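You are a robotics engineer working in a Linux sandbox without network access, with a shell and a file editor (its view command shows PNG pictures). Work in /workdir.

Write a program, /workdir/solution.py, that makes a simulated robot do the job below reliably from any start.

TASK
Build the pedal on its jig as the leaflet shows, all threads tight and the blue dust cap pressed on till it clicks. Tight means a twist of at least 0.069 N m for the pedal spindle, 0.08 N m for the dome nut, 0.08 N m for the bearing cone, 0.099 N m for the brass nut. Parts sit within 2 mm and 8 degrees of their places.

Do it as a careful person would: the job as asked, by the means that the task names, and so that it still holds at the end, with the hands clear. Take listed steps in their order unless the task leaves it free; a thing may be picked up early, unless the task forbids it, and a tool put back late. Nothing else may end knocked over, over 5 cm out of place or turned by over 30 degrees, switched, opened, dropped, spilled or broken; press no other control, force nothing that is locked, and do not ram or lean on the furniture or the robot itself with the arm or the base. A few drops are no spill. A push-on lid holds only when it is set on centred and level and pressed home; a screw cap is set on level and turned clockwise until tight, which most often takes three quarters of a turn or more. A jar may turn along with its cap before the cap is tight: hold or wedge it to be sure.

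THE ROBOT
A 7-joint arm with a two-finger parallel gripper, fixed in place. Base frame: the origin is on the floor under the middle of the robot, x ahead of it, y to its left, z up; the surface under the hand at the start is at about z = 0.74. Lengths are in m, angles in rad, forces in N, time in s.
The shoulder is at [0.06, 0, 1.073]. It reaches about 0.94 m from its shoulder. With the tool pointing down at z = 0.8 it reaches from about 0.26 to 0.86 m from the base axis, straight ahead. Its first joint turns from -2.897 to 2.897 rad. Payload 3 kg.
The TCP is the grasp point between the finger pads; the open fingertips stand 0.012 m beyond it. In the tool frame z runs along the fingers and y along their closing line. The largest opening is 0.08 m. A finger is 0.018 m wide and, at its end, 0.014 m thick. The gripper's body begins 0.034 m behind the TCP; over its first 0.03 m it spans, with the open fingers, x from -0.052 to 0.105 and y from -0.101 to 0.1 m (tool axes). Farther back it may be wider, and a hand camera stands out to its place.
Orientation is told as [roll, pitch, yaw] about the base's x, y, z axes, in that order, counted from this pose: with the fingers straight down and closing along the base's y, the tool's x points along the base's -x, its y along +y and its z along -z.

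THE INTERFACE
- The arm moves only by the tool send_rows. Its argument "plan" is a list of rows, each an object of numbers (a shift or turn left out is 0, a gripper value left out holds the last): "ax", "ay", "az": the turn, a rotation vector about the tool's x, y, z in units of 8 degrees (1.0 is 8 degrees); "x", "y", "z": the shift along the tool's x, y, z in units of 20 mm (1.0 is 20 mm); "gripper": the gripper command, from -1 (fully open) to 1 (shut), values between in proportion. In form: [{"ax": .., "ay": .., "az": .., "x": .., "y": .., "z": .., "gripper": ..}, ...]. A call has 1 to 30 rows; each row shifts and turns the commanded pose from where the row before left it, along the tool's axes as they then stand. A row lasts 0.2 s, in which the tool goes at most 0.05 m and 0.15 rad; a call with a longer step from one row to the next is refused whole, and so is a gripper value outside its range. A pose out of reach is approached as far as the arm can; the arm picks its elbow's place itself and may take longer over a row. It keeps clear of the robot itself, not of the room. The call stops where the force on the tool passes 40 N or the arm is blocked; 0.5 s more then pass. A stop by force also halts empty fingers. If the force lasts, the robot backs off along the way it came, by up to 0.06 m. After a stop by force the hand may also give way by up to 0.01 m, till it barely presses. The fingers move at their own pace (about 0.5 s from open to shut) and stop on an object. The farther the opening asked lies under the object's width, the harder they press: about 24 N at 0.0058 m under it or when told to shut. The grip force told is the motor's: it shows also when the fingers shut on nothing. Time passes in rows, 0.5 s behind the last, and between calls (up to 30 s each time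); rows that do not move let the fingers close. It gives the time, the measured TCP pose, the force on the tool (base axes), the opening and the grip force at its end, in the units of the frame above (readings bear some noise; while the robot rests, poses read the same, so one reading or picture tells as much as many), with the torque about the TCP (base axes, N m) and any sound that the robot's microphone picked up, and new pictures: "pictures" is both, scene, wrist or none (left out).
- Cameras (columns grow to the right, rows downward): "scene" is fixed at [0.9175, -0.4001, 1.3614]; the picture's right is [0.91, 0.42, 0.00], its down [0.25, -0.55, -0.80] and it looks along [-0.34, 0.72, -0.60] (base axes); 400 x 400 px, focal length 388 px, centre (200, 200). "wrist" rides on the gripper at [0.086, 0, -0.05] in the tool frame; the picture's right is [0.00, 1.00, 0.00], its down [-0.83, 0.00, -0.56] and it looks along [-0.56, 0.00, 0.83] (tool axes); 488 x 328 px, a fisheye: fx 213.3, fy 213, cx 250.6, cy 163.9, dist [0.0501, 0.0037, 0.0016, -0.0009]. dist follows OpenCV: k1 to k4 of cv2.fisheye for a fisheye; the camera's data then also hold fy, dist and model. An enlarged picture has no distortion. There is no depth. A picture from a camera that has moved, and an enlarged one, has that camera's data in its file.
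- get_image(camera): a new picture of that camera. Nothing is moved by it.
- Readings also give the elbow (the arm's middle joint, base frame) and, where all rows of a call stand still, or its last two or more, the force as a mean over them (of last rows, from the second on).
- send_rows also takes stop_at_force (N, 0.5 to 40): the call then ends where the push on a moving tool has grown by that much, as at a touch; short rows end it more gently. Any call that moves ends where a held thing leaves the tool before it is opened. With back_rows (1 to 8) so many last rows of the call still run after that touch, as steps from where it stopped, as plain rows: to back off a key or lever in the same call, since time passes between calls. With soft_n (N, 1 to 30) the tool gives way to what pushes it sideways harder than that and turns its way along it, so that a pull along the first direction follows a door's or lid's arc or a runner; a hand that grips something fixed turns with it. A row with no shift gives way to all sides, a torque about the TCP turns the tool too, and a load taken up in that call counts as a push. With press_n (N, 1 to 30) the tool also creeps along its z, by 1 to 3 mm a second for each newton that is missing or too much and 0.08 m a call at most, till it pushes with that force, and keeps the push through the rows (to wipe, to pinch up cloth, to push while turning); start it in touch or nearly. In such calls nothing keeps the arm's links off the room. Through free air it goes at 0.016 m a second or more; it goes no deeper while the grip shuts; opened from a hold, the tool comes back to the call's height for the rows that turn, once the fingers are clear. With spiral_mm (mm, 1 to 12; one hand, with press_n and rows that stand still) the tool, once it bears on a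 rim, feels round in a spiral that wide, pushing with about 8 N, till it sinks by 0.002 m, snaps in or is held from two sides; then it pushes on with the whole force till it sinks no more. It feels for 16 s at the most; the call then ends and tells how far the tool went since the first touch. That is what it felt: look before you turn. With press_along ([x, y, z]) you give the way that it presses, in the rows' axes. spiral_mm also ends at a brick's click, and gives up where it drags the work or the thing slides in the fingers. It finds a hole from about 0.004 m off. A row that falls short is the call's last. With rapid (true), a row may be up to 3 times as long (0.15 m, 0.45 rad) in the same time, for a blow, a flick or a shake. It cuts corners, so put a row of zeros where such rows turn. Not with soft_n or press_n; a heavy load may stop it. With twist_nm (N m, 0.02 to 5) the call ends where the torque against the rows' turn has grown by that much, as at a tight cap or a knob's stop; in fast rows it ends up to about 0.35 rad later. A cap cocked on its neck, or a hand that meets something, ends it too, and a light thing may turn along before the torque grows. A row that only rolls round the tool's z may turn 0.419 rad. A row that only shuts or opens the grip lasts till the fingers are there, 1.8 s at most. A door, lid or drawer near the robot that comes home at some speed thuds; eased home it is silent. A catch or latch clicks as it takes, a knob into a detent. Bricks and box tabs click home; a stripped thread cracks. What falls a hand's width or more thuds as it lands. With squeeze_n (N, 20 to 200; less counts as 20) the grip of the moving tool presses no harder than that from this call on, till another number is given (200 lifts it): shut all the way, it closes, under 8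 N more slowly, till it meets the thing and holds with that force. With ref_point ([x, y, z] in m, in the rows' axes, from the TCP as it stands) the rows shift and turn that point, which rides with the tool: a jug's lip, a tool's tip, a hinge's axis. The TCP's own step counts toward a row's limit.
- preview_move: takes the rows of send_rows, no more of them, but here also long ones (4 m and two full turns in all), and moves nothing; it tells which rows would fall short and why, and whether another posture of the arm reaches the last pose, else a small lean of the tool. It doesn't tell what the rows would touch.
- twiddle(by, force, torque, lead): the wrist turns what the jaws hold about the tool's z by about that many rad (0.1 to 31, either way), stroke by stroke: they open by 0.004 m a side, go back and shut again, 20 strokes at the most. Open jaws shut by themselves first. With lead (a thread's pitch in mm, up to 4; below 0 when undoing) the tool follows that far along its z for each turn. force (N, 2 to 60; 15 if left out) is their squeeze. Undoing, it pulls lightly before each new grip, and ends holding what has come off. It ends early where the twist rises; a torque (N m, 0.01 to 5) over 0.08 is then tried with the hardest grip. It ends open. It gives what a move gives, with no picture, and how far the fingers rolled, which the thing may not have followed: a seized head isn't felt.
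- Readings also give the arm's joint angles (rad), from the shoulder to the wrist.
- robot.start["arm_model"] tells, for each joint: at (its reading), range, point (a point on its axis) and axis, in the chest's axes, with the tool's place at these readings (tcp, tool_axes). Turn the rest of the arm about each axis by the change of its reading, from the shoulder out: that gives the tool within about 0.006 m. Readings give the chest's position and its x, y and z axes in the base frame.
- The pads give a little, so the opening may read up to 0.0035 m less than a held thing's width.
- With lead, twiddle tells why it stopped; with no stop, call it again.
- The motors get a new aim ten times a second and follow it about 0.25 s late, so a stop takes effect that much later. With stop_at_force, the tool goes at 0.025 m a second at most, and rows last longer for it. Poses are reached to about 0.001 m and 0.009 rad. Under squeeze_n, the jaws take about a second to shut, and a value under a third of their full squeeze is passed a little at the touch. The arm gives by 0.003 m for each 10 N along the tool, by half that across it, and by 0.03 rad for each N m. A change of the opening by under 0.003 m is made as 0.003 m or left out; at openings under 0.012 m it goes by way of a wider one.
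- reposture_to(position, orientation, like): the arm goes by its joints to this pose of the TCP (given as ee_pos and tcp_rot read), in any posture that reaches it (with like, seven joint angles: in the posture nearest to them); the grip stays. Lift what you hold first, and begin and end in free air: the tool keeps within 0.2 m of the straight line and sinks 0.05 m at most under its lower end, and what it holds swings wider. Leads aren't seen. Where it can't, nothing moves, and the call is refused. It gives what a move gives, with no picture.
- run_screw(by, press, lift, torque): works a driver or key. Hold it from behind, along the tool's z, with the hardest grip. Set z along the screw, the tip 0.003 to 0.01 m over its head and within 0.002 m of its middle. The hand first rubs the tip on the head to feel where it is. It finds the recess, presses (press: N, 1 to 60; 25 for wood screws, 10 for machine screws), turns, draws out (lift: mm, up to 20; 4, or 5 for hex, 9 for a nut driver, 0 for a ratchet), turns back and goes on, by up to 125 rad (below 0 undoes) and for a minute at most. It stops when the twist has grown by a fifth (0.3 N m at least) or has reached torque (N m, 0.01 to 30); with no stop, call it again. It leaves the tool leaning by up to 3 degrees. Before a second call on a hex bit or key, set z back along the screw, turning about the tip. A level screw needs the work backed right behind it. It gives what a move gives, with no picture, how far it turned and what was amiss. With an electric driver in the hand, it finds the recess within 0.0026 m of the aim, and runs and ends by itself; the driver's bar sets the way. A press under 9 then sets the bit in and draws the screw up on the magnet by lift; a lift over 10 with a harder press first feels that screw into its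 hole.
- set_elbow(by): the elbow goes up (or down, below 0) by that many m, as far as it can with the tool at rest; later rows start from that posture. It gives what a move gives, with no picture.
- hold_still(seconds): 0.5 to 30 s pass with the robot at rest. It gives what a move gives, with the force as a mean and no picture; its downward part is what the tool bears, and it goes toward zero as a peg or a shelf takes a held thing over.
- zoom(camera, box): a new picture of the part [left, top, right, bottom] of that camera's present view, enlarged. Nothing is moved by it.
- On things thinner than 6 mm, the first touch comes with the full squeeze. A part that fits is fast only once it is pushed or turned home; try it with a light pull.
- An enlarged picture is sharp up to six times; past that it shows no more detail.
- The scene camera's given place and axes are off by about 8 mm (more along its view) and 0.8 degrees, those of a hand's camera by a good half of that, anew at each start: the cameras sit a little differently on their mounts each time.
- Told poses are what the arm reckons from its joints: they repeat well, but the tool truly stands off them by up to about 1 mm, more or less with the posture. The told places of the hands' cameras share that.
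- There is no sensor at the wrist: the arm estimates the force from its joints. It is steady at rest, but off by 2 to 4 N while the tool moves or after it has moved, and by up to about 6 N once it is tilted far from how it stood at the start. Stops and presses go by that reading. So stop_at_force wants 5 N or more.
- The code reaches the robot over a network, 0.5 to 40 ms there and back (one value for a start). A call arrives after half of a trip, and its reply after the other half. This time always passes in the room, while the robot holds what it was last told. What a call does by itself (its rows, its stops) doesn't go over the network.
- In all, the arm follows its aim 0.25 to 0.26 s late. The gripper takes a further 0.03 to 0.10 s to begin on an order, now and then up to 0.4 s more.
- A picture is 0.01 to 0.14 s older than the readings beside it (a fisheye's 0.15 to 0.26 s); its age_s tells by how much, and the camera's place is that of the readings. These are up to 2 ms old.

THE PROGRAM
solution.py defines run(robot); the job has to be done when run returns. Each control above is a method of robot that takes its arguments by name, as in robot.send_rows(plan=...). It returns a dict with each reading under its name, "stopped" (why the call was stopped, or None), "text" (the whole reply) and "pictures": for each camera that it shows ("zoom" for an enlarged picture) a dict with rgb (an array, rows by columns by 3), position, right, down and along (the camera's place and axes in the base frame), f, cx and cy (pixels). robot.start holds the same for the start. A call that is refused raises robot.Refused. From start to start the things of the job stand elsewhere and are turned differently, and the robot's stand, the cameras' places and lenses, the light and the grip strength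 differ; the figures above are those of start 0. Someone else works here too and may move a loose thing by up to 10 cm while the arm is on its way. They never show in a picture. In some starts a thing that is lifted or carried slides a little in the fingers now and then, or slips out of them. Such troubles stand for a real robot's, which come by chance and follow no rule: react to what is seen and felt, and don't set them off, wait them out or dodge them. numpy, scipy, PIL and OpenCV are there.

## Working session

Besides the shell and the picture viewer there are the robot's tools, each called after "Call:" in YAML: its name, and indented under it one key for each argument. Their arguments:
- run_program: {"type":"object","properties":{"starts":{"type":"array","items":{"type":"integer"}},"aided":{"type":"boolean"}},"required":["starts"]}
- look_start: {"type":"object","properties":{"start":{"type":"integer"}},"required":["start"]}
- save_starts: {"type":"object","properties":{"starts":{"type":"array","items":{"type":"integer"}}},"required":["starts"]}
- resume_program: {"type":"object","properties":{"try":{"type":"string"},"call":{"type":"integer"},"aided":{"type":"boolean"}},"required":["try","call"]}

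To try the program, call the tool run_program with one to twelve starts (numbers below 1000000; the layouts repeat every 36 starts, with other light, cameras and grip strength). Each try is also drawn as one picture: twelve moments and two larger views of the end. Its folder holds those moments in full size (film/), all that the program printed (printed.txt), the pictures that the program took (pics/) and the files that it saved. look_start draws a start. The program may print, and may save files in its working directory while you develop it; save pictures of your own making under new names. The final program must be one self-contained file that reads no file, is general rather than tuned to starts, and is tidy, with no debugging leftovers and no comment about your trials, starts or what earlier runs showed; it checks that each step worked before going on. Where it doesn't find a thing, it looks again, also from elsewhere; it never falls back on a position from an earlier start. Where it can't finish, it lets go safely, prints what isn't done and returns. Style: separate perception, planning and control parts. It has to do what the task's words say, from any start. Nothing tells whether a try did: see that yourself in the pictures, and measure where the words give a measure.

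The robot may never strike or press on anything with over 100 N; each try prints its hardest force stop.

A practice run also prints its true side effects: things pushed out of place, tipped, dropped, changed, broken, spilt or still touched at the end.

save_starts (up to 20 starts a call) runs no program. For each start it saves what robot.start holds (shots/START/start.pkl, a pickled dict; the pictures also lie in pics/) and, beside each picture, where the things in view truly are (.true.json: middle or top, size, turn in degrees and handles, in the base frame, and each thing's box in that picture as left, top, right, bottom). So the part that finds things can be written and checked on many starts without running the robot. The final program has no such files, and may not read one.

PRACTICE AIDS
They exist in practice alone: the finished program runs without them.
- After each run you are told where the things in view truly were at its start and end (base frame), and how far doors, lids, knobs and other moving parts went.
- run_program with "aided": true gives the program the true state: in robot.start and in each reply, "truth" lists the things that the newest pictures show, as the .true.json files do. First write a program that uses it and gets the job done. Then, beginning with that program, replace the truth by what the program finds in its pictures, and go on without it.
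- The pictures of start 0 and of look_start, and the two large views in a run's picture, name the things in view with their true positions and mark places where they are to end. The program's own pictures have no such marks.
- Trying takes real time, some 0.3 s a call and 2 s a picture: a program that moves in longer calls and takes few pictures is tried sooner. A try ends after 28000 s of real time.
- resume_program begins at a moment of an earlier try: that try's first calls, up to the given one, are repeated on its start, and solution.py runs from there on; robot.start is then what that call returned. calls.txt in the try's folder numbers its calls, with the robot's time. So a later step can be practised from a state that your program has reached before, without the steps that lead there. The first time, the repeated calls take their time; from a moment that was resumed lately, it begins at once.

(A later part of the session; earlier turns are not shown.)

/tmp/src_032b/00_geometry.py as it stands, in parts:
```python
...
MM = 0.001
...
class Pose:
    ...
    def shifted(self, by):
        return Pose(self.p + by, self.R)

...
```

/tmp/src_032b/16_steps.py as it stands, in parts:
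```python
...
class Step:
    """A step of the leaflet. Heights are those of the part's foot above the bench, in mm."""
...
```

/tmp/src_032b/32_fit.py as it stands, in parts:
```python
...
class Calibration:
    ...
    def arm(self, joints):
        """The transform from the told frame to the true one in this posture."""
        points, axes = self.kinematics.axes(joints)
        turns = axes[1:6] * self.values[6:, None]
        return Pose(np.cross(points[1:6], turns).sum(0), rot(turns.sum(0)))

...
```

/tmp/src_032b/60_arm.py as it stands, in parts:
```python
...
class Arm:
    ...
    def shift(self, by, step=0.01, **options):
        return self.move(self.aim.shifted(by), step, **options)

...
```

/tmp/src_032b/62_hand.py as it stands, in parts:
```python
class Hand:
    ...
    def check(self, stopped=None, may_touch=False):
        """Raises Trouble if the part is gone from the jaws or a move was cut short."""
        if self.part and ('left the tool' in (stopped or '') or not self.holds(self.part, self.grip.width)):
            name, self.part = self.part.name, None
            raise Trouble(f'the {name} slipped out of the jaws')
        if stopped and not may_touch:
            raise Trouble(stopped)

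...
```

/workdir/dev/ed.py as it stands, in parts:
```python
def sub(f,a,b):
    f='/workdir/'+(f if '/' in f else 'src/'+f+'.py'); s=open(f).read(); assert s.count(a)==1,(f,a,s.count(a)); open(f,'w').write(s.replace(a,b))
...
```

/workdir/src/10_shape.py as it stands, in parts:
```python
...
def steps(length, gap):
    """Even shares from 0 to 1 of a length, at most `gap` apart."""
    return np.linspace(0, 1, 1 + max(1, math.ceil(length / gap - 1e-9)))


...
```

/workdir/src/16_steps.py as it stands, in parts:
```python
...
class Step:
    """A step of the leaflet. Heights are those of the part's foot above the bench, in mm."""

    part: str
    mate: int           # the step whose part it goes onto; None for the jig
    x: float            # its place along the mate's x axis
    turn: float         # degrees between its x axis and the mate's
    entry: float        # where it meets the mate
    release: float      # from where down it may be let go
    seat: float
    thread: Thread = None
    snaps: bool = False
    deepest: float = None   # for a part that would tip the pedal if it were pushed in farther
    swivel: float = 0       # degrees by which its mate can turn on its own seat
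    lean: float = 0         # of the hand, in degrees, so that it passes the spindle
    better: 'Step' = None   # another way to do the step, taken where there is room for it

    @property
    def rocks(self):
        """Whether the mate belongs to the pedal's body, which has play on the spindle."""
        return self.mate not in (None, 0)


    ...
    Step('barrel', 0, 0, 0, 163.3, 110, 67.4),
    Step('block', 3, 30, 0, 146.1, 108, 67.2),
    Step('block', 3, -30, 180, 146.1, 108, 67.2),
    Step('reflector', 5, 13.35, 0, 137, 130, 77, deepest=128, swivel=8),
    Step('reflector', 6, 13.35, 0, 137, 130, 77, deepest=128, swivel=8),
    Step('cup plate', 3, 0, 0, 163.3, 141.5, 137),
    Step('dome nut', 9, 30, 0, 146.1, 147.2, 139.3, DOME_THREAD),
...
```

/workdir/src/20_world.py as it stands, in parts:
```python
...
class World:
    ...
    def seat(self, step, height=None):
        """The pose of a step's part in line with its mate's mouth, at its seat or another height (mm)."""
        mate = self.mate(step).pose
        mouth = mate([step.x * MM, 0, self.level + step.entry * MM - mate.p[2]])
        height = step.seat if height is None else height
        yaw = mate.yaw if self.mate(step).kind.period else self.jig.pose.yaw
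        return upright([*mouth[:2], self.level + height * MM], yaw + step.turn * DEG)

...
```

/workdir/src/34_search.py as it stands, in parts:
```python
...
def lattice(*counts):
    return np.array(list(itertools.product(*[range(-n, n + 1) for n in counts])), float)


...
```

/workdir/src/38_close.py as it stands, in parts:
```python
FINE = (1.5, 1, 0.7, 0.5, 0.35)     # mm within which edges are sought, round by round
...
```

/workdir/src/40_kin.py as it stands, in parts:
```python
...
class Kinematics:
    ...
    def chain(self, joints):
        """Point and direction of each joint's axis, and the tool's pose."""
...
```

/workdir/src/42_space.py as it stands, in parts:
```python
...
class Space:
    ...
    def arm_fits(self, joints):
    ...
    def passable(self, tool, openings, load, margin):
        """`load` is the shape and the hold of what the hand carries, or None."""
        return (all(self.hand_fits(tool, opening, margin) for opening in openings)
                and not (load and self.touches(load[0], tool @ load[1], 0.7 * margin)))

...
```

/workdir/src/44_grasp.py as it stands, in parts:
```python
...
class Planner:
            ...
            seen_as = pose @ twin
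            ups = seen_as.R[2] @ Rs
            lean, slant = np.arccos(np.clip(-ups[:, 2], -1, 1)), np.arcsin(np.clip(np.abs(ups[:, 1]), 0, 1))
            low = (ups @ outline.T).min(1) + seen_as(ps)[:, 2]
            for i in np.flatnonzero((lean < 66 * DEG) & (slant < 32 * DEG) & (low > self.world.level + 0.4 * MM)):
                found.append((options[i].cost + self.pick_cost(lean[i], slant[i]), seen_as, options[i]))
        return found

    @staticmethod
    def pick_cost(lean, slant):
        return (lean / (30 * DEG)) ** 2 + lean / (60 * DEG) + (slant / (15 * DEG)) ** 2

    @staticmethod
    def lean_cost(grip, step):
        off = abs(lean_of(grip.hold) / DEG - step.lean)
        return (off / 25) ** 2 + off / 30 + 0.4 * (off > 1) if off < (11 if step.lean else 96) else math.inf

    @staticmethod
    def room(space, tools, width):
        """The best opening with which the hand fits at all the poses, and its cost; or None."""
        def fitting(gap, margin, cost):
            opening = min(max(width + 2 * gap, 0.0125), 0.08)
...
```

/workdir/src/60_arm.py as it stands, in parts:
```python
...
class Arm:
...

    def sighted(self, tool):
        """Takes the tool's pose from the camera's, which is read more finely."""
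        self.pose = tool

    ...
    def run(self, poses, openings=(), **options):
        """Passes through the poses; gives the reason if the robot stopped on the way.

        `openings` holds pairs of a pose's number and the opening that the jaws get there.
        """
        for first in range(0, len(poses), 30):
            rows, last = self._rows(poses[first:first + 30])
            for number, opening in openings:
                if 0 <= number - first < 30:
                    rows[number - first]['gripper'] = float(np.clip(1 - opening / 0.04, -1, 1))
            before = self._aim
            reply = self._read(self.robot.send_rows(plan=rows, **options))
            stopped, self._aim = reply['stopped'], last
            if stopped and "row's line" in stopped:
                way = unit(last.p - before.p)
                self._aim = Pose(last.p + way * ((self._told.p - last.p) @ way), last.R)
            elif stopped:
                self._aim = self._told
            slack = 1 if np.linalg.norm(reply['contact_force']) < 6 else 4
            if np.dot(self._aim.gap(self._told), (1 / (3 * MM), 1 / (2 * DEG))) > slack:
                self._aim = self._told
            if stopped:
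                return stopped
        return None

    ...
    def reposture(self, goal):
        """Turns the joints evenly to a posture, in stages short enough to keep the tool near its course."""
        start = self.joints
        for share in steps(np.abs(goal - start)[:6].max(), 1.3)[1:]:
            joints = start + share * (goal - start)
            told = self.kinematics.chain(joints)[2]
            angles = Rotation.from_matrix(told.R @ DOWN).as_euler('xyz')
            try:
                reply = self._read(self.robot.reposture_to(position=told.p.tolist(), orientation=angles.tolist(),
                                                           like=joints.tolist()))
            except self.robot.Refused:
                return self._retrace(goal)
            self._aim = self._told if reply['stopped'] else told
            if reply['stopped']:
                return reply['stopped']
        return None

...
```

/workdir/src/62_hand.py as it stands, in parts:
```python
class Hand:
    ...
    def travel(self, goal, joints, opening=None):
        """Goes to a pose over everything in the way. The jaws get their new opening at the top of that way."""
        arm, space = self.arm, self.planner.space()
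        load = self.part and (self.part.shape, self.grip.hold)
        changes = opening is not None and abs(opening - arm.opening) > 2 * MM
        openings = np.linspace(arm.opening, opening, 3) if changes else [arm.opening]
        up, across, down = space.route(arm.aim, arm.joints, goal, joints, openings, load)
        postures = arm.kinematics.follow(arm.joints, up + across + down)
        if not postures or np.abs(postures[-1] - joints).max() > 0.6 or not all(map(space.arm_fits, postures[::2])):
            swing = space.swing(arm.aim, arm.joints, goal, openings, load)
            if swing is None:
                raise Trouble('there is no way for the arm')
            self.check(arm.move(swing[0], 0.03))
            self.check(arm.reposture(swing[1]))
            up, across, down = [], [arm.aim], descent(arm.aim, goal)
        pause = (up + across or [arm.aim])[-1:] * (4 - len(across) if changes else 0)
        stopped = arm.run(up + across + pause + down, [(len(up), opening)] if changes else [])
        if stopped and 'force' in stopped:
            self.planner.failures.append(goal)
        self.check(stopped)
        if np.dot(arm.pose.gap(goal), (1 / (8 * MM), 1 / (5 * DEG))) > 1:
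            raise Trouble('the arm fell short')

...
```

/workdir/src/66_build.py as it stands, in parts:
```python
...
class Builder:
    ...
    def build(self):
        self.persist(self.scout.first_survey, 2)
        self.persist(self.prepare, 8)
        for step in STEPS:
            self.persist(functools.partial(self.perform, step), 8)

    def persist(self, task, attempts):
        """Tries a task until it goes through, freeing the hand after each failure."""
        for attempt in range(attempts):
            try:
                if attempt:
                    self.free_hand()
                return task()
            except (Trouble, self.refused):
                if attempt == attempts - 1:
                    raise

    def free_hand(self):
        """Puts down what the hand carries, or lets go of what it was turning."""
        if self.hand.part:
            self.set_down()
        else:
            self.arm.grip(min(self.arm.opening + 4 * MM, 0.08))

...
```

```bash
cd /workdir; cat src/38_close.py src/42_space.py src/20_world.py; cat dev/trace.py
```

```text
FINE = (1.5, 1, 0.7, 0.5, 0.35)     # mm within which edges are sought, round by round
DOUBT = 0.09    # by how much an unexpected pose has to fit better than the expected one


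def polish(world, part, pose, views):
    """Refines a part's pose, taking it to rest flat on something unless the views speak against that.

    Gives the likeness, the pose and whether it is plain that the part rests so.
    """
    others, shape = world.bodies([part]), part.shape
    turn, lift = 0.4 if part.kind.keyed and world.on_peg(part) else 8, 0.8 if len(views) > 1 else 0.1
    free, lead = fit_pose(shape, pose, views, (2, 2, 2, 5, 5, 8), others, FINE), math.inf
    if part.kind.marks:
        pose, lead = likeliest_flip(part.kind.marks, free, views, others)
        free = fit_pose(shape, pose, views, (2, 2, 2, 5, 5, 8), others, FINE)
    results = [(likeness(part.kind, free, views, others)[0] - DOUBT, free, False)]
    for guess in (pose, free):
        flat = world.settled(part, guess, views[-1].pose.p - guess(shape.centre))
        if flat:
            flat = fit_pose(shape, flat, views, (2, 2, lift, 0.2, 0.2, turn), others, FINE)
            results.append((likeness(part.kind, flat, views, others)[0], flat, lead > 11))
    return max(results, key=rating)


def likeliest_flip(marks, pose, views, others):
    """Of the four poses that fill the same box, the one whose marks are best confirmed, and its lead."""
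    flips = [pose @ Pose().turned(math.pi * axis, marks.centre) for axis in (0 * X, X, Y, Z)]
    evidence = [sum((edge_hits(view, marks, flip, others)[0] - 0.45).sum() for view in views) for flip in flips]
    return flips[np.argmax(evidence)], np.diff(sorted(evidence))[-1]


def examine(world, part, views, hints=()):
    """Finds a part in near views of the place where it was; gives what `polish` gives."""
    guesses, found, eye = [part.pose], [part.pose, *hints], views[0].pose.p
    if world.on_peg(part, 0.03):
        found += [world.peg(part), find_on_peg(world, part, views)[1]]
    if not world.on_peg(part):
        guesses += resting_poses(part.kind, eye, unit(part.centre - eye), world)
    found.append(search(part.kind, views, guesses, 5 * MM, world.bodies([part]))[1])
    if part.kind.marks:
        found.append(found[-1].turned(math.pi / 2 * found[-1].R[:, 2], found[-1](part.shape.centre)))
    return max((polish(world, part, pose, views) for pose in found), key=rating)


def measure_hold(kind, hold, contact, views, others):
    """How a part sits in the jaws now, given how it sat and the point at which they touch it."""
    shape, tool = kind.shape, views[0].tool

    def fitted(pose, spread, prior):
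        pose = fit_pose(shape, pose, views, spread, others, FINE, prior, tool.R, contact)
        return edge_support(shape, pose, views, others)[0], pose

    expected = tool @ hold
    firm = fitted(expected, (0.45, 0.15, 0.3, 0.5, 1.2, 0.5), expected)
    matcher = Matcher(kind, views[:1], expected(shape.centre), 0.012, max(MM, shape.radius / 40), others)
    slides = matcher.step * lattice(0, 0, math.ceil(0.012 / matcher.step))
    tilted = [expected.turned(angle * DEG * tool.R[:, 1], expected(contact)) for angle in range(-45, 46, 3)]
    guess = max((matcher.best(pose, slides) for pose in tilted), key=rating)[1]
    slid = max((fitted(guess.shifted(slide * MM * tool.R[:, 2]), (1.5, 0.15, 5, 0.5, 15, 0.5), expected)
                for slide in (-2.5, 0, 2.5)), key=rating)
    return tool.inv() @ (slid if slid[0] > firm[0] + DOUBT else firm)[1]


def measure_seat(world, step, views, others):
    """How well near views show the mouth of a step's mate, and the step's entry pose as it shows there."""
    mate, seat = world.mate(step), world.seat(step, step.entry)
    mouth = mate.pose.inv() @ seat
    start = world.nominal(STEPS[step.mate]) if step.rocks else mate.pose
    play = 1.5 * MM * (lattice(2, 1, 0) @ seat.R.T if step.rocks else lattice(0, 0, 0))
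    spread = (1, 1, 0.05, 0.3, 0.3, 3 if step.rocks else 0.1)
    starts = [start @ Pose(R=rot(angle * DEG * Z)) for angle in {-step.swivel, 0, step.swivel}]
    fits = [fit_pose(mate.shape, pose.shifted(shift), views, spread, others, FINE, pivot=mouth.p)
            for pose in starts for shift in play]
    support, seen = max(((edge_support(mate.shape, pose, views, others)[0], pose) for pose in fits), key=rating)
    seen = (seen if support > LIKELY else start) @ mouth
    return support, upright([*seen.p[:2], seat.p[2]], seen.yaw)


def find_in_line(world, part, step, views, expected):
    """Looks for a part on the line of its seat: upright at about the expected height, unless the views
    speak against that. Gives the likeness and the pose."""
    kind, shape, others, seat = part.kind, part.shape, world.bodies([part]), world.seat(step, expected)
    yaws = [Pose(R=rot(angle * DEG * Z)) for angle in ((0, 15, 30, 45) if kind.period == 60 else (0,))]

    def fitted(pose, spread):
        pose = fit_pose(shape, pose, views, spread, others, FINE)
        return likeness(kind, pose, views, others)[0], pose

    if step.thread or step.snaps:
        slack = 0.5 if step.rocks and len(views) > 1 else 0.1
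        near = [fitted(seat.shifted(rise * MM * Z) @ yaw, (slack, slack, 1.5, 0.3, 0.3, 10))
                for yaw in yaws for rise in (-1, 0, 1)]
    else:
        play = 1.5 * MM * lattice(1 if step.x else 0, 0, 0) @ seat.R.T
        near = [fitted(seat.shifted(shift), (1, 1, 0.03, *[1 if step.x else 0.1] * 2, 5)) for shift in play]
    span = (step.entry + 3 - step.seat) * MM
    matcher = Matcher(kind, views, world.seat(step)(shape.centre) + span / 2 * Z, span, MM, others)
    bases = [world.seat(step).shifted(share * span * Z) @ yaw for share in steps(span, 8 * MM) for yaw in yaws]
    guesses = sorted((matcher.best(base, MM * lattice(3, 3, 4)) for base in bases), key=rating)[-2:]
    far = [fitted(matcher.climb(*guess, 6 * DEG)[1], (1.5, 1.5, 2, 8, 8, 10)) for guess in guesses]
    return max(near + [(score - DOUBT, pose) for score, pose in far if world.height(pose) > step.seat - 1], key=rating)

def descent(top, goal):
    """Poses that lead down to the goal, slowly over the last stretch."""
    near = goal.toward(top, min(1, 0.05 / max(top.gap(goal)[0], MM)))
    return between(top, near, 0.03, 0.13) + between(near, goal, 0.01, 0.13)


class Space:
    """The bench as an obstacle to the hand, the arm and what the hand holds."""

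    def __init__(self, world, kinematics, bodies):
        self.world, self.kinematics = world, kinematics
        self.bodies = bodies
        self.ceiling = world.level + 0.45
        cloud = np.vstack([np.zeros((0, 3))] + [pose(shape.skin) for shape, pose in bodies])
        self.cloud = cloud[np.argsort(cloud[:, 2])]
        self.heights = self.cloud[:, 2].copy()

    def touches(self, shape, pose, margin, floor_margin=None):
        corners = pose(shape.hull)
        low, high = corners.min(0) - margin, corners.max(0) + margin
        if low[2] < self.world.level + 0.015:
            if (corners[:, 2] - self.world.floor(corners)).min() < (margin if floor_margin is None else floor_margin):
                return True
        near = self.cloud[slice(*np.searchsorted(self.heights, [low[2], high[2]]))]
        near = near[(near[:, 0] > low[0]) & (near[:, 0] < high[0])]
        near = (near[(near[:, 1] > low[1]) & (near[:, 1] < high[1])] - pose.p) @ pose.R
        near = near[((near > shape.low - margin) & (near < shape.high + margin)).all(1)]
        return len(near) > 0 and shape.distance(near).min() < margin

    def hand_fits(self, tool, opening, margin=MM):
        """Whether the fingers keep the margin, and the rest of the hand a little more."""
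        floor_margin = margin if margin > 4 * MM else min(0.55 * margin, 0.9 * MM)
        return not (any(self.touches(FINGERS[side], tool @ Pose(side * opening / 2 * Y), margin, floor_margin)
                        for side in FINGERS) or self.touches(HAND, tool, margin + 1.5 * MM))

    def arm_fits(self, joints):
        for a, b, radius in self.kinematics.limbs(joints):
            lowest = min(a[2], b[2]) - radius
            near = self.cloud[np.searchsorted(self.heights, lowest):] - a
            share = np.clip(near @ (b - a) / ((b - a) @ (b - a)), 0, 1)
            if lowest < self.world.level or (np.linalg.norm(near - np.outer(share, b - a), axis=1) < radius).any():
                return False
        return True

    def posture(self, tool):
        """A posture that reaches the pose with the arm clear of everything, or None."""
        joints = self.kinematics.posture(tool)
        return joints if joints is not None and self.arm_fits(joints) else None

    def passable(self, tool, openings, load, margin):
        """`load` is the shape and the hold of what the hand carries, or None."""
        return (all(self.hand_fits(tool, opening, margin) for opening in openings)
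                and not (load and self.touches(load[0], tool @ load[1], 0.7 * margin)))

    def route(self, start, joints, goal, goal_joints, openings, load):
        """The poses that lead up, those that lead across as low as is safe, and those that lead down to the goal."""
        turn, change = wrap(facing(goal) - facing(start)), goal_joints - joints
        turn += 2 * math.pi * round((change[0] + change[2] - change[6] - turn) / (2 * math.pi))
        unturned = Pose(goal.p, rot(-turn * Z) @ goal.R)
        distance, angle = start.gap(unturned)
        sweep = np.linalg.norm((goal.p - start.p)[:2]) + 0.12 * (abs(turn) + angle)
        margin = np.clip(0.3 * sweep, MM, 12 * MM)

        def crossing(height, shares):
            rise = np.maximum(height - np.array([start.p[2], goal.p[2]]), 0)
            return [start.toward(unturned, s).turned(s * turn * Z).shifted(rise @ [1 - s, s] * Z) for s in shares]

        for height in np.arange(min(start.p[2], goal.p[2]), max(goal.p[2], start.p[2], self.ceiling) + 0.01, 0.01):
            if all(self.passable(tool, openings, load, margin) for tool in crossing(height, steps(sweep, 0.015))):
                break
        across = crossing(height, steps(max(distance / 0.036, (abs(turn) + angle) / 0.135), 1))
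        up = between(start, across[0], 0.03, 1) + across[:1] if height > start.p[2] else []
        return up, across[1:], across[-1:] + descent(across[-1], goal) if height > goal.p[2] else []

    def swing(self, start, joints, goal, openings, load):
        """A pose above the start from which the joints can turn freely to a posture above the goal, and that posture."""
        found = None
        for height in np.arange(max(start.p[2], goal.p[2]), max(goal.p[2], start.p[2], self.ceiling) + 0.02, 0.02):
            first, last = (pose.shifted((height - pose.p[2]) * Z) for pose in (start, goal))
            rising, end = self.kinematics.follow(joints, between(start, first, 0.04, 1)), self.posture(last)
            if rising is None or end is None:
                continue
            found = first, end
            change = end - rising[-1]
            tools = (self.kinematics.chain(rising[-1] + s * change)[2] for s in steps(np.abs(change).max(), 0.06))
            if all(self.passable(tool.shifted(-0.02 * Z), openings, load, 0.025) for tool in tools):
                return found
        return found if found and found[0].p[2] > self.ceiling - 0.05 else None


class Thing:
    """Something on the bench. It has no pose while its place is unknown."""

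    def __init__(self, name, kind, pose=None, deck=None, home=None):
        self.name, self.kind, self.shape, self.pose = name, kind, kind.shape, pose
        self.deck = deck    # half length, half width and height of a flat top that things can stand on
        self.home = home    # the board that has a peg for it, and its place there

    @property
    def centre(self):
        return self.pose(self.shape.centre)

    def uprightness(self, pose):
        """1 if it is the right way up in that pose, 0 if it lies and -1 if it is upside down."""
        return abs(pose.R[2, 2]) if self.kind.reversible else pose.R[2, 2]


class World:
    """What the robot knows of the bench."""

    def __init__(self):
        self.level = 0.74
        self.jig = Thing('jig', JIG, deck=(0.056, 0.037, 0.01))
        self.leaflet = Thing('leaflet', LEAFLET)
        self.boards = [Thing('board', kind, deck=(0.087, 0.117, 0.01)) for kind in BOARDS]
        self.clutter = []
        self.built = []         # the parts of the steps that are done
        self.mirages = []       # kinds and places of parts that a near look did not bear out
        self.table = None       # the corners of the table's top
        self.parts = [Thing(name, KINDS[name], home=(board, np.array(place) * MM))
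                      for board, stock in zip(self.boards, STOCK) for name, *place in stock]

    def known(self, without=()):
        things = [self.jig, self.leaflet] + self.boards + self.clutter + self.parts
        return [thing for thing in things if thing.pose is not None and thing not in without]

    def bodies(self, without=()):
        return [(thing.shape, thing.pose) for thing in self.known(without)]

    def floor(self, points):
        """Height of the table, board or jig base under each point."""
        heights = np.full(np.shape(points)[:-1], self.level)
        for thing in [self.jig] + self.boards:
            if thing.pose is not None:
                local = (points - thing.pose.p) @ thing.pose.R
                heights[(np.abs(local[..., :2]) < thing.deck[:2]).all(-1)] = self.level + thing.deck[2]
        return heights

    def taken(self, part, pose):
        """Whether another part fills the room that this one would take in that pose."""
        core = pose(part.shape.core)
        return any(np.mean(other.shape.distance(other.pose.inv()(core)) < 0) > 0.6
                   for other in self.parts if other is not part and other.pose is not None)

    def letdowns(self, part, pose):
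        """How often such a part was looked for in vain near that pose."""
        centre = pose(part.shape.centre)
        return sum(kind is part.kind and np.linalg.norm(place - centre) < 0.012 for kind, place in self.mirages)

    def bears(self, part, pose):
        """Whether the part could lie there, on the table or on something that stands on it."""
        corners = pose(part.shape.hull)
        on_table = cv2.pointPolygonTest(np.float32(self.table[:, :2]), pose(part.shape.centre)[:2], True) > -6 * MM
        return on_table and -6 * MM < (corners[:, 2] - self.floor(corners)).min() < 6 * MM

    def loose(self):
        return [part for part in self.parts if part not in self.built]

    def fixed(self):
        return [self.jig, self.leaflet] + self.boards + self.built

    def part_for(self, step):
        return next(part for part in self.loose() if part.name == step.part)

    def peg(self, part):
        board, place = part.home
        return board.pose @ Pose(place)

    def on_peg(self, part, within=8 * MM):
        return part.pose is not None and np.linalg.norm(self.peg(part)(part.shape.centre) - part.centre) < within

    def mate(self, step):
        return self.jig if step.mate is None else self.built[step.mate]

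    def seat(self, step, height=None):
        """The pose of a step's part in line with its mate's mouth, at its seat or another height (mm)."""
        mate = self.mate(step).pose
        mouth = mate([step.x * MM, 0, self.level + step.entry * MM - mate.p[2]])
        height = step.seat if height is None else height
        yaw = mate.yaw if self.mate(step).kind.period else self.jig.pose.yaw
        return upright([*mouth[:2], self.level + height * MM], yaw + step.turn * DEG)

    def move_mate(self, step, entry):
        """Notes that the step's entry has been seen at that pose, if its mate is one that can move."""
        if step.rocks:
            mate = self.mate(step)
            mate.pose = entry @ self.seat(step, step.entry).inv() @ mate.pose

    def nominal(self, step):
        """The seat of a step's part if nothing had any play."""
        mate = self.jig.pose if step.mate is None else self.nominal(STEPS[step.mate])
        return upright([*mate(step.x * MM * X)[:2], self.level + step.seat * MM], mate.yaw + step.turn * DEG)

    def height(self, pose):
        """Of a pose above the bench, in mm."""
        return (pose.p[2] - self.level) / MM

    def in_line(self, part, step, below):
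        """Whether the part stands in line with its seat, with its foot under that height."""
        if part.pose is None:
            return False
        off = np.linalg.norm((part.centre - self.nominal(step)(part.shape.centre))[:2])
        return (off < (4.5 if step.x or step.thread else 2.5) * MM and part.pose.tilt < (15 if step.thread else 8) * DEG
                and step.seat - 2 < self.height(part.pose) < below)

    def support(self, part, point):
        """The height of what a part would rest on at that point: a peg of its kind, or the floor."""
        pegs = [self.peg(other).p for other in self.parts if other.kind is part.kind]
        return next((peg[2] for peg in pegs if np.linalg.norm((peg - point)[:2]) < 6 * MM), self.floor(point))

    def settled(self, part, pose, sight=Z):
        """The nearest pose along a line of sight in which the part rests flat on something, or None."""
        centre = pose(part.shape.centre)
        R = turn_onto(pose.R @ part.kind.nearest_rest(pose.R[2]), Z) @ pose.R
        if part.kind.keyed and self.on_peg(part):
            R = self.peg(part).R
        pose = Pose(centre - R @ part.shape.centre, R)
        lowest = pose(part.shape.hull)[:, 2].min()
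        for reach in sorted(np.arange(-24, 25, 2) * MM, key=abs):
            height = self.support(part, centre + reach * sight / sight[2])
            if abs(lowest + reach - height) < 1.1 * MM:
                return pose.shifted((height - lowest) * sight / sight[2])
        return None
# dev tracing by monkeypatch: log.txt, overlays o*.jpg, cases.pkl, state snapshots
def jf(w,p): 
    if p is None: return 'None'
    q=w.jig.pose.inv()@p if w.jig.pose else p
    return '(%.1f %.1f %.1f y%.1f t%.1f)'%(*(q.p*1e3),q.yaw/DEG,q.tilt/DEG)
ST={'calls':0,'t':0,'b':None}
def tlog(*a): log('%4d %3d'%(ST['t'],ST['calls']),*a)
def jpg(ims,tag):
    N[0]+=1; ims=[cv2.resize(i,(int(400*i.shape[1]/i.shape[0]),400),interpolation=cv2.INTER_AREA) for i in ims]
    cv2.imwrite('o%03d_%s.jpg'%(N[0],tag.replace(' ','_')),np.hstack(ims)[...,::-1],[1,85]); return N[0]
def ov(view,shape,pose,others=()):
    im=view.rgb.copy(); P,_=visible_contour(view,shape,pose,others)
    for u,v in view.project(pose(P)): cv2.circle(im,(int(round((u-.5)*16)),int(round((v-.5)*16))),10,(0,255,0),-1,cv2.LINE_AA,4)
    return im
def pk(x):
    if isinstance(x,Pose): return ('P',x.p,x.R)
    if isinstance(x,View): return ('V',{k:pk(v) for k,v in x.__dict__.items() if k not in('tone','colours','busy','hand','rgb')},cv2.imencode('.jpg',x.rgb,[1,97])[1])
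    if isinstance(x,list): return [pk(v) for v in x]
    return x
def wstate(w): return dict(level=w.level,table=w.table,poses=[pk(t.pose) for t in [w.jig,w.leaflet]+w.boards+w.parts],built=[w.parts.index(p) for p in w.built],cal=ST['b'].arm.calibration.values)
def case(kind,n,**kw):
    with open('cases.pkl','ab') as f: pickle.dump(dict(kind=kind,n=n,world=wstate(ST['b'].world),**{k:pk(v) for k,v in kw.items()}),f)
def wrapf(owner,name):
    def deco(f):
        old=owner[name] if isinstance(owner,dict) else getattr(owner,name)
        new=lambda *a,**k:f(old,*a,**k)
        if isinstance(owner,dict): owner[name]=new
        else: setattr(owner,name,new)
    return deco
G=globals()
STD=('time','ee_pos','tcp_rot','contact_force','ft_torque','opening','gripper_force','joint angles','elbow','chest position','chest axes',"joints allow a turn about the tool's z of",'stops so far','mean force')
class Spy:
    def __init__(s,r): s.r=r; s.start=r.start; s.Refused=r.Refused
    def __getattr__(s,n):
        def f(**k):
            ST['calls']+=1
            try: r=getattr(s.r,n)(**k)
            except s.Refused as e: tlog('REFUSED',n,e); raise
            ST['t']=r.get('time',ST['t'])
            if n in('send_rows','twiddle','reposture_to'):
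                x=[l[:110] for l in r['text'].split('\n') if l.split(':')[0] not in STD and l and not l.startswith('mean force') and (not l.startswith('rows') or 'short' in l)]; ST['F']=r['contact_force']
                if r['stopped'] or n=='twiddle' or any('heard' in l or 'short' in l for l in x): tlog('  *',n,'z%.1f'%((r['ee_pos'][2]-0.74)*1e3),'F',r['contact_force'],'o%.1f'%(r['opening']*1e3),' | '.join(x).replace('the force on the tool changed by as much as was asked; the commanded pose now lies on the ro','TOUCH')[:200])
            return r
        return f
@wrapf(Trouble,'__init__')
def _(old,s,*a): old(s,*a); tlog('TROUBLE',*a,'o%.1f F%.1f'%(ST['b'].arm.opening*1e3,ST['b'].arm.squeeze))
@wrapf(G,'examine')
def _(old,w,part,views,hints=()):
    p0=part.pose; t=time.process_time(); r=old(w,part,views,hints); n=jpg([ov(v,part.shape,r[1],w.bodies([part])) for v in views],'look_'+part.name)
    case('examine',n,part=w.parts.index(part),views=views,out=r[1])
    tlog(' look #%d'%n,part.name,'s%.2f'%r[0],'flat' if r[2] else 'FREE',jf(w,r[1]),'moved %.1f'%(np.linalg.norm(r[1](part.shape.centre)-part.centre)*1e3),'%.1fs'%(time.process_time()-t)); return r
@wrapf(Scout,'confirm')
def _(old,s,part,views):
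    p0=part.pose; oldp=G['polish']; got=[]
    G['polish']=lambda w,part,pose,views:got.append((views,oldp(w,part,pose,views))) or got[-1][1]
    try: return old(s,part,views)
    finally:
        G['polish']=oldp; w=s.world
        if got:
            vs,r=max(got,key=lambda g:g[1][0]); n=jpg([ov(vs[-1],part.shape,r[1],w.bodies([part]))],'conf_'+part.name); case('confirm',n,part=w.parts.index(part),views=vs,before=p0,out=r[1])
            tlog(' conf #%d'%n,'s%.2f'%r[0],'alone %.2f/%d'%likeness(part.kind,r[1],vs[-1:],w.bodies([part])),'flat' if r[2] else 'FREE',jf(w,r[1]),'d',np.round((r[1](part.shape.centre)-p0(part.shape.centre))*1e3,1))
@wrapf(G,'measure_hold')
def _(old,kind,hold,contact,views,others):
    h=old(kind,hold,contact,views,others); T=views[0].tool; w=ST['b'].world; n=jpg([ov(v,kind.shape,T@h,others) for v in views],'hold_'+ST['b'].hand.part.name)
    case('hold',n,part=w.parts.index(ST['b'].hand.part),step=len(w.built),views=views,hold=hold,contact=contact,out=h)
    tlog(' hold #%d'%n,'s%.2f'%edge_support(kind.shape,T@h,views,others)[0],'d',np.round((h(contact)-hold(contact))*1e3,2),np.round(rotvec(h.R@hold.R.T)/DEG,1),'o%.1f'%(views[0].opening*1e3)); return h
@wrapf(G,'measure_seat')
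def _(old,w,step,views,others):
    R_=old(w,step,views,others); r=R_[1]; s=w.seat(step,step.entry); m=w.mate(step); p=r@s.inv()@m.pose
    n=jpg([ov(v,m.shape,p,others) for v in views],'seat_'+step.part) if ST['b'].hand.part else 0
    tlog(' seat #%d'%n,'s%.2f'%R_[0],jf(w,r),'was',jf(w,s)); return R_
@wrapf(G,'find_in_line')
def _(old,w,part,step,views,expected):
    t=time.process_time(); r=old(w,part,step,views,expected); n=jpg([ov(v,part.shape,r[1],w.bodies([part])) for v in views],'line_'+part.name)
    case('line',n,part=w.parts.index(part),step=len(w.built),views=views,expected=expected,out=r[1])
    tlog(' line #%d'%n,part.name,'s%.2f'%r[0],jf(w,r[1]),'exp %.1f'%expected,'%.1fs'%(time.process_time()-t)); return r
def pdesc(w,p):
    if p is None: return 'NONE'
    g=p.grip; f=lambda t:'f%d l%d'%(wrap(facing(t)-w.jig.pose.yaw)/DEG,np.sign(-t.R[2,0])*round(lean_of(t)/DEG))
    return 'c%.1f w%.0f pad%s pick %s o%.0f > %s z%.0f o%.0f'%(p.cost,g.width*1e3,np.round(g.hold(g.contact)[::2]*1e3).astype(int),f(p.pick.tool),p.pick.opening*1e3,f(p.place.tool),w.height(p.place.tool@g.hold),p.place.opening*1e3)
for _n in('fitting','transfer','sweep'):
    @wrapf(Planner,_n)
    def _(old,s,part,*a,_n=_n,**k):
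        t=time.process_time(); r=old(s,part,*a,**k)
        if s is ST['b'].planner: tlog(' plan',_n,part.name,pdesc(s.world,r),'%.1fs'%(time.process_time()-t))
        return r
@wrapf(Planner,'awkward')
def _(old,s): r=old(s); tlog('awkward',[p.name for p in r]); return r
@wrapf(Arm,'align')
def _(old,s,T,pt,*a,**k):
    c=ST['calls']; r=old(s,T,pt,*a,**k); tlog(' align',ST['calls']-c,np.round((s.pose(pt)-T(pt))*1e3,1),'%.1fdeg'%(s.pose.gap(T)[1]/DEG)); return r
@wrapf(Hand,'take')
def _(old,s,part,grip,top):
    old(s,part,grip,top); tlog(' took o%.1f/%.1f F%.0f'%(s.arm.opening*1e3,grip.width*1e3,s.arm.squeeze),'off',np.round((s.grip.hold(grip.contact)-grip.hold(grip.contact))*1e3,1))
@wrapf(Hand,'lower')
def _(old,s,z,*a):
    r=old(s,z,*a)
    if r>1.2*MM: tlog(' lower short %.1f'%(r*1e3),ST['F'],np.round(s.arm.joints,2))
    return r
@wrapf(Hand,'release')
def _(old,s,o): tlog(' release',jf(s.world,s.arm.pose@s.grip.hold)); old(s,o)
@wrapf(G,'find_parts')
def _(old,w,views,parts,*a):
    t=time.process_time(); parts=list(parts); old(w,views,parts,*a)
    ims=[]
    for v in views:
        im=v.rgb
        for th in w.known(): 
            v2=copy.copy(v); v2.rgb=im; im=ov(v2,th.shape,th.pose)
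        ims.append(im)
    N[0]+=1; cv2.imwrite('o%03d_survey.jpg'%N[0],np.hstack([cv2.resize(i,(i.shape[1]*800//i.shape[0],800),interpolation=cv2.INTER_AREA) for i in ims])[...,::-1]); case('survey',N[0],views=views)
    tlog('survey #%d'%N[0],'%.1fs'%(time.process_time()-t),'; '.join('%s %s'%(p.name,jf(w,p.pose)) for p in parts if not w.on_peg(p)))
@wrapf(Calibration,'solve')
def _(old,s,jig,a,b): r=old(s,jig,a,b); tlog('cal',len(a),'s%.2f'%edge_support(JIG.shape,r,a)[0],fmt(r),np.round(s.values*1e3,1)); return r
@wrapf(Builder,'perform')
def _(old,s,step):
    k=STEPS.index(step)
    if k>=LAST: raise SystemExit
    if not os.path.exists('s%d.pkl'%k): pickle.dump(dict(calls=ST['calls'],world=wstate(s.world),start={k:v for k,v in ST['start'].items() if k in('arm_model','pictures')}),open('s%d.pkl'%k,'wb'))
    tlog('== STEP',k,step.part,'real %d cpu %d'%(time.time()-T0,time.process_time())); return old(s,step)
@wrapf(Builder,'__init__')
def _(old,s,r): ST['b']=s; old(s,r)
def unpk(x):
    if isinstance(x,tuple) and len(x)==3 and isinstance(x[0],str) and x[0]=='P': return Pose(x[1],x[2])
    if isinstance(x,tuple) and len(x)==3 and isinstance(x[0],str) and x[0]=='V':
        v=View.__new__(View); v.__dict__.update({k:unpk(y) for k,y in x[1].items()}); v.rgb=cv2.imdecode(x[2],1)
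        back=v.pose.inv()@v.tool; v.hand=[(PALM,back)]+[(FINGERS[s],back@Pose(s*v.opening/2*Y)) for s in FINGERS]; return v
    if isinstance(x,list): return [unpk(y) for y in x]
    return x
def restore(w,d):
    w.level,w.table=d['level'],d['table']
    for t,p in zip([w.jig,w.leaflet]+w.boards+w.parts,d['poses']): t.pose=unpk(p)
    w.built=[w.parts[i] for i in d['built']]; return w
LAST=99; RESUME=None
@wrapf(G,'run')
def _(old,robot):
    if RESUME:
        d=pickle.load(open(RESUME,'rb')); ST['calls']=d['calls']
        for k,v in d['start'].items(): robot.start[k]=v
        def build(s):
            restore(s.world,d['world']); s.arm.calibration.values=d['world']['cal']; s.arm._read(robot.start)
            for step in STEPS[len(s.world.built):]: s.persist(functools.partial(s.perform,step),8)
        Builder.build=build
    ST['start']=robot.start
    try: old(Spy(robot))
    except SystemExit: pass
    except Exception:
        import traceback; log(traceback.format_exc()); print('CRASH')
    import resource; tlog('END real %d cpu %d rss %d'%(time.time()-T0,time.process_time(),resource.getrusage(0).ru_maxrss/1000))
```

```bash
cd /workdir; grep -n "def fit_pose" -A 42 src/32_fit.py; grep -h -i "leant\|lean" runs/03[2-7]*/log.txt | cut -c1-260 | head -8; cat dev/ed.py; cat src/14_kinds.py
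```

```text
27:def fit_pose(shape, pose, views, spread, others=(), reaches=(3, 2, 1.3, 0.8, 0.5, 0.35), prior=None,
28-             axes=None, pivot=None, slack=0.15 * MM):
29-    """Moves a pose until the shape's edges lie on those of the pictures.
30-
31-    `spread` holds the prior's deviations (three in mm, three in degrees) along `axes`, and
32-    `pivot` is the point of the shape that they refer to. Each view may be off by `slack`.
33-    """
34-    prior = prior or pose
35-    axes = np.eye(3) if axes is None else axes
36-    pivot = shape.centre if pivot is None else pivot
37-    frame = np.kron(np.eye(2), axes)
38-    stiffness = frame @ np.diag(1 / (np.array(spread) * np.repeat([MM, DEG], 3)) ** 2) @ frame.T
39-    for reach in np.array(reaches) * MM:
40-        centre = pose(pivot)
41-        found = [m for m in (measure_edges(view, shape, pose, reach, others) for view in views) if m]
42-        drift = np.r_[centre - prior(pivot), rotvec(pose.R @ prior.R.T)]
43-        jacobians = [np.hstack([m[1], np.cross(m[0] - centre, m[1])]) for m in found]
44-        step, shifts = np.zeros(6), np.zeros((len(found), 3))
45-        for rounds in range(6):
46-            H, g, blocks = stiffness.copy(), -stiffness @ drift, []
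47-            for (_, _, offset, trust, pixel), J, shift in zip(found, jacobians, shifts):
48-                width = max(reach, 1.5 * pixel) * (2 if rounds == 0 else 1)
49-                noise = max(0.5 * pixel, 0.06 * MM, 0.12 * reach)
50-                w = trust * robust(offset - J @ step - J[:, :3] @ shift, width) * min(1, 60 / len(J)) / noise ** 2
51-                Hv, gv = J.T @ (J * w[:, None]), J.T @ (w * offset)
52-                inverse = np.linalg.inv(Hv[:3, :3] + np.eye(3) / slack ** 2)
53-                H += Hv - Hv[:, :3] @ inverse @ Hv[:3]
54-                g += gv - Hv[:, :3] @ inverse @ gv[:3]
55-                blocks.append((inverse, Hv, gv))
56-            step = np.linalg.solve(H, g)
57-            shifts = np.array([inverse @ (gv[:3] - Hv[:3] @ step) for inverse, Hv, gv in blocks]).reshape(-1, 3)
58-        pose = pose.turned(step[3:], centre).shifted(step[:3])
59-    return pose
60-
61-
62-def edge_hits(view, shape, pose, others):
63-    """For each visible edge point, how well the picture confirms it (0 to 1) and the direction across it."""
64-    found = measure_edges(view, shape, pose, 0.8 * MM, others)
65-    if found is None:
66-        return np.zeros(0), np.zeros((0, 3))
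67-    _, ways, offset, trust, pixel = found
68-    return np.minimum(1, 2.5 * trust) * np.exp(-0.5 * (offset / max(0.3 * MM, 0.7 * pixel)) ** 2), ways
69-
 402 219   * send_rows z35.6 F [2.5, -1.3, 2.2] o39.5 the forearm leant on something, up to 30 N | stopped in row 7: the arm was blocked; the commanded pose is now the measured one
 405 221   * send_rows z36.2 F [1.9, 0.6, 2.2] o27.4 the forearm leant on something, up to 17 N | stopped in row 1: the arm was blocked; the commanded pose is now the measured one
def sub(f,a,b):
    f='/workdir/'+(f if '/' in f else 'src/'+f+'.py'); s=open(f).read(); assert s.count(a)==1,(f,a,s.count(a)); open(f,'w').write(s.replace(a,b))
def swap(f,start,end,new):
    f='/workdir/'+(f if '/' in f else 'src/'+f+'.py'); s=open(f).read(); assert s.count(start)==1,(f,start,s.count(start)); a=s.index(start); b=s.index(end,a+1) if end else len(s); open(f,'w').write(s[:a]+new+s[b:])

UNSEEN, WOOD, BOARD, METAL, BLACK, TEAL, BLUE, RED, AMBER, BRASS = range(10)


@dataclass(eq=False)
class Kind:
    """What there is to know about a sort of thing in order to find it and to take it."""

    shape: Shape
    colour: int
    period: int = 0         # degrees about its axis after which it looks the same; 0 if it is round
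    rests: tuple = ()       # directions, other than its axis, that point up when it lies still
    pinches: tuple = ()     # closing line, width and contact points (mm) of each way to grip it; best first
    reversible: bool = False    # whether it works either way up
    squeeze: float = 200    # the hardest grip that it may get (N)
    soft: bool = False      # whether shut jaws would squash it
    keyed: bool = False     # whether its holder sets its heading
    marks: Shape = None     # of a part whose outline stays the same when it is turned over: what does change

    def orientations(self, step, ups=None):
        """Its attitudes on a level surface, about `step` apart."""
        for up in ups or (Z, *self.rests):
            on_end = abs(up[2]) == 1
            period = self.period * DEG if on_end else 2 * math.pi
            for share in steps(period, step)[1:]:
                yield rot(share * period * Z) @ turn_onto(up, Z)

    def turns(self):
        """The turns about its axis that leave it looking the same."""
        return [Pose(R=rot(angle * DEG * Z)) for angle in range(0, 360, self.period or 15)]

    def twins(self):
        """The same with its reversals."""
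        return self.turns + [pose.turned(math.pi * X, self.shape.centre) for pose in self.turns if self.reversible]

    def nearest_twin(self, pose, like):
        """Of the poses that look the same as `pose`, the one nearest to `like`."""
        pose = min((pose @ twin for twin in self.twins), key=lambda twin: twin.gap(like)[1])
        return pose if self.period else Pose(pose.p, turn_onto(like.R[:, 2], pose.R[:, 2]) @ like.R)

    def nearest_rest(self, up):
        """The direction nearest to `up` (its own axes) that points up in one of its rests."""
        turns = [twin.R for twin in self.twins] + [rot(heading(up) * Z)] * (not self.period)
        return max((R @ unit(rest) for rest in (Z, *self.rests) for R in turns), key=lambda rest: rest @ up)


KINDS = {
    'spindle': Kind(spindle_shape(), BLACK, 0, [(1, 0, -0.09)], [(X, 10.8, [(0, 0, 96), (0, 0, 70)])]),
    'seal': Kind(ring_shape(14.1, 10.1, 0, 4.5).done(), RED, 0, [], [(X, 28.2, [(0, 0, 2.6)])], True, 20, True),
    'cage': Kind(cage_shape(), BOARD, 0, [], [(X, 21.6, [(0, 0, 2.5)])], True, 20),
    'rod plate': Kind(rod_plate_shape(), METAL, 180, [(0, 0.98, -0.18), (0.98, 0, -0.19)],
                      [(X, 65.8, [(0, 0, 68), (0, 0, 50), (0, 0, 30)]), (Y, 5.8, [(30, 0, 66), (30, 0, 40)])]),
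    'barrel': Kind(barrel_shape(), METAL, 0, [X], [(X, 17, [(0, 0, 61), (0, 0, 45)])], True),
    'block': Kind(block_shape(), BLACK, 360, [-Z, X, -X, Y, -Y],
                  [(Y, 25.4, [(3, 0, 60), (3, 0, 48), (3, 0, 35), (3, 0, 12)]),
                   (X, 28.7, [(3.35, 0, 60), (3.35, 0, 45), (3.35, 0, 15)]), (Z, 69.8, [(3, 0, 34.9)])],
                  marks=block_shape(marks_only=True)),
    'reflector': Kind(Shape().prism(box(3.7, 15.6), 0, 57.9).done(), AMBER, 180, [X],
                      [(X, 3.7, [(0, 0, 53.5)]), (Y, 15.6, [(0, 0, 55), (0, 0, 42)]), (X, 3.7, [(0, 5, 54.5)])],
                      True, 20, keyed=True),
    'cup plate': Kind(cup_plate_shape(), METAL, 180, [-Z], [(Y, 34, [(0, 0, 2)]), (Y, 28.2, [(32, 0, 2)])]),
    'dome nut': Kind(dome_nut_shape(), METAL, 60, [-Z, X], [(X, 11, [(0, 0, 5.5)]), (Y, 12.7, [(0, 0, 5)])]),
    'cone': Kind(cone_shape(), BLACK, 60, [-Z, (0.96, 0, -0.29)], [(X, 15, [(0, 0, 9.5)]), (Y, 19.5, [(0, 0, 4)])]),
    'washer': Kind(ring_shape(9, 4.8, 0, 2).done(), METAL, 0, [], [(X, 18, [(0, 0, 2)])], True, 20),
    'brass nut': Kind(Shape(1.0).prism(hexagon(13), 0, 7).circle(4.1, 7).circle(4.1, 0).done(), BRASS, 60,
                      [X], [(X, 13, [(0, 0, 5)]), (Y, 15, [(0, 0, 3.5)])], True),
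    'cap': Kind(Shape().lathe([(15.5, 0), (15.5, 24.1), (12, 28.1)]).circle(13.4, 0).done(), BLUE, 0,
                [-Z, X], [(X, 31, [(0, 0, 19), (0, 0, 13), (0, 0, 7)])], squeeze=20, soft=True),
}
JIG = Kind(jig_shape(), TEAL, 360)
LEAFLET = Kind(leaflet_shape(), METAL, 360)

# What each board carries when it is stocked: the part and the place of its foot (mm).
STOCK = ([('seal', -61, -94, 24), ('cage', -1, -94, 22), ('cage', 59, -94, 22), ('cup plate', -1, -42, 24),
          ('barrel', 39, 82, 10), ('spindle', -46, 82, 12), ('rod plate', -1, 17, 17.5)],
         [('washer', 0, -40, 22), ('cone', -58, -40, 20), ('brass nut', 58, -40, 20), ('cap', 58, 20, 10),
          ('reflector', -57.5, 20.5, 10), ('reflector', 0.5, 20.5, 10), ('block', -48, 84, 10), ('block', 38, 83, 10),
          ('dome nut', -30, -93, 18), ('dome nut', 30, -93, 18)])
BOARDS = (Kind(board_shape([((-61, -94), (12, 24), (9, 28)), ((-1, -94), (9, 22), (5.2, 25)),
                            ((59, -94), (9, 22), (5.2, 25)), ((-1, -42), (9, 24), (4.5, 28)),
                            ((-1, 17), (10, 22), (4.8, 28)), ((39, 82), (5, 30)), ((-46, 82), (12, 31))]), BOARD),
          Kind(board_shape([((0, -40), (7.5, 22), (3.4, 24)), ((-58, -40), (5.3, 20), (3.3, 30)),
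                            ((58, -40), (5.3, 20), (3.3, 26)), ((58, 20), (12, 17)),
                            ((-30, -93), (4.5, 18), (2.2, 23)), ((30, -93), (4.5, 18), (2.2, 23)),
                            ((-48, 84), (2.8, 25)), ((38, 83), (2.8, 25))], holders=[(-57.5, 20.5), (0.5, 20.5)]), BOARD))
BLANK = board_shape([])

TIPS = 12 * MM      # how far the fingers reach beyond the TCP
FINGERS = {side: finger_shape(side) for side in (1, -1)}
PALM = Shape().solid(box(56, 202), -100, box(50, 202), -34).done(halo=0)
HAND = hand_shape()
CAMERA_MOUNT = Pose(np.array([87.55, 0.61, -51.0]) * MM, rot([-0.46816, -0.46731, 1.51953]))
```

```bash
cd /workdir/dev; cat > e1.py <<'EOF'
from ed import *
sub('16_steps',"Step('cup plate', 3, 0, 0, 163.3, 141.5, 137)","Step('cup plate', 0, 0, 0, 163.3, 139.5, 137)")
sub('16_steps',"""    Step('block', 3, 30, 0, 146.1, 108, 67.2),
    Step('block', 3, -30, 180, 146.1, 108, 67.2),""","""    Step('block', 3, 30, 0, 146.1, 108, 67.2, sway=0.15),
    Step('block', 3, -30, 180, 146.1, 108, 67.2, sway=0.15),""")
sub('16_steps',"""    lean: float = 0 ""","""    sway: float = 1         # how far the mate's mouth is apt to lie off its place along the mate's x axis
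    lean: float = 0 """)
sub('38_close',"""    play = 1.5 * MM * (lattice(2, 1, 0) @ seat.R.T if step.rocks else lattice(0, 0, 0))
    spread = (1, 1, 0.05, 0.3, 0.3, 3 if step.rocks else 0.1)
""","""    play = 1.5 * MM * (lattice(int(2 * step.sway), 1, 0) @ seat.R.T if step.rocks else lattice(0, 0, 0))
    spread = (step.sway, 1, 0.05, 0.3, 0.3, 3 if step.rocks else 0.1)
""")
sub('38_close',"spread, others, FINE, pivot=mouth.p)","spread, others, FINE, axes=seat.R, pivot=mouth.p)")
sub('60_arm',"""            stopped, self._aim = reply['stopped'], last
""","""            stopped, self._aim = self._halt(reply), last
""")
sub('60_arm',"""    def sighted(self, tool):""","""    @staticmethod
    def _halt(reply):
        \"\"\"Why a move has to end: the robot has stopped it, or the arm has touched something.\"\"\"
        return reply['stopped'] or next((line for line in reply['text'].splitlines() if 'leant on' in line), None)

    def sighted(self, tool):""")
sub('60_arm',"""            self._aim = self._told if reply['stopped'] else told
            if reply['stopped']:
                return reply['stopped']
""","""            stopped = self._halt(reply)
            self._aim = self._told if stopped else told
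            if stopped:
                return stopped
""")
sub('62_hand',"""        if stopped and 'force' in stopped:
            self.planner.failures.append(goal)
        self.check(stopped)
""","""        if stopped and 'left the tool' not in stopped:
            self.planner.failures.append(goal)
            arm.shift(0.02 * Z)
        self.check(stopped)
""")
sub('42_space',"""            tools = (self.kinematics.chain(rising[-1] + s * change)[2] for s in steps(np.abs(change).max(), 0.06))
            if all(self.passable(tool.shifted(-0.02 * Z), openings, load, 0.025) for tool in tools):
                return found
""","""            postures = (rising[-1] + share * change for share in steps(np.abs(change).max(), 0.06))
            if all(self.passable(self.kinematics.chain(posture)[2].shifted(-0.02 * Z), openings, load, 0.025)
                   and self.arm_fits(posture) for posture in postures):
                return found
""")
sub('66_build',"""        self.persist(self.prepare, 8)
""","""        with contextlib.suppress(Trouble, self.refused):
            self.persist(self.prepare, 8)
""")
sub('66_build',"""                if attempt:
                    self.free_hand()
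""","""                if attempt or self.hand.part:
                    self.free_hand()
""")
EOF
python3 e1.py; head -30 ../src/00_geometry.py; grep -n "def lattice" -A 6 ../src/*.py
```

```text
"""Builds the block pedal on its jig.

The file has four parts: models (shapes of the parts, the fixtures and the hand), perception
(model-based vision with the wrist camera), planning (kinematics, clearance, grasps) and
control (motions and the steps of the leaflet).
"""
import copy
import functools
import itertools
import math
import operator
from dataclasses import dataclass

import cv2
import numpy as np
from scipy.spatial import ConvexHull, cKDTree
from scipy.spatial.transform import Rotation

MM = 0.001
DEG = math.pi / 180
X, Y, Z = np.eye(3)
rating = operator.itemgetter(0)     # sorts tuples that begin with a score or a cost


def unit(v):
    v = np.asarray(v, float)
    return v / np.maximum(np.linalg.norm(v, axis=-1, keepdims=True), 1e-12)


def wrap(angle, period=2 * math.pi):
../src/34_search.py:76:def lattice(*counts):
../src/34_search.py-77-    return np.array(list(itertools.product(*[range(-n, n + 1) for n in counts])), float)
../src/34_search.py-78-
../src/34_search.py-79-
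../src/34_search.py-80-def likeness(kind, pose, views, others=()):
../src/34_search.py-81-    """How well the views bear out that the thing has this pose, from 0 (not at all) to about 1."""
../src/34_search.py-82-    support, count = edge_support(kind.shape, pose, views, others)
```

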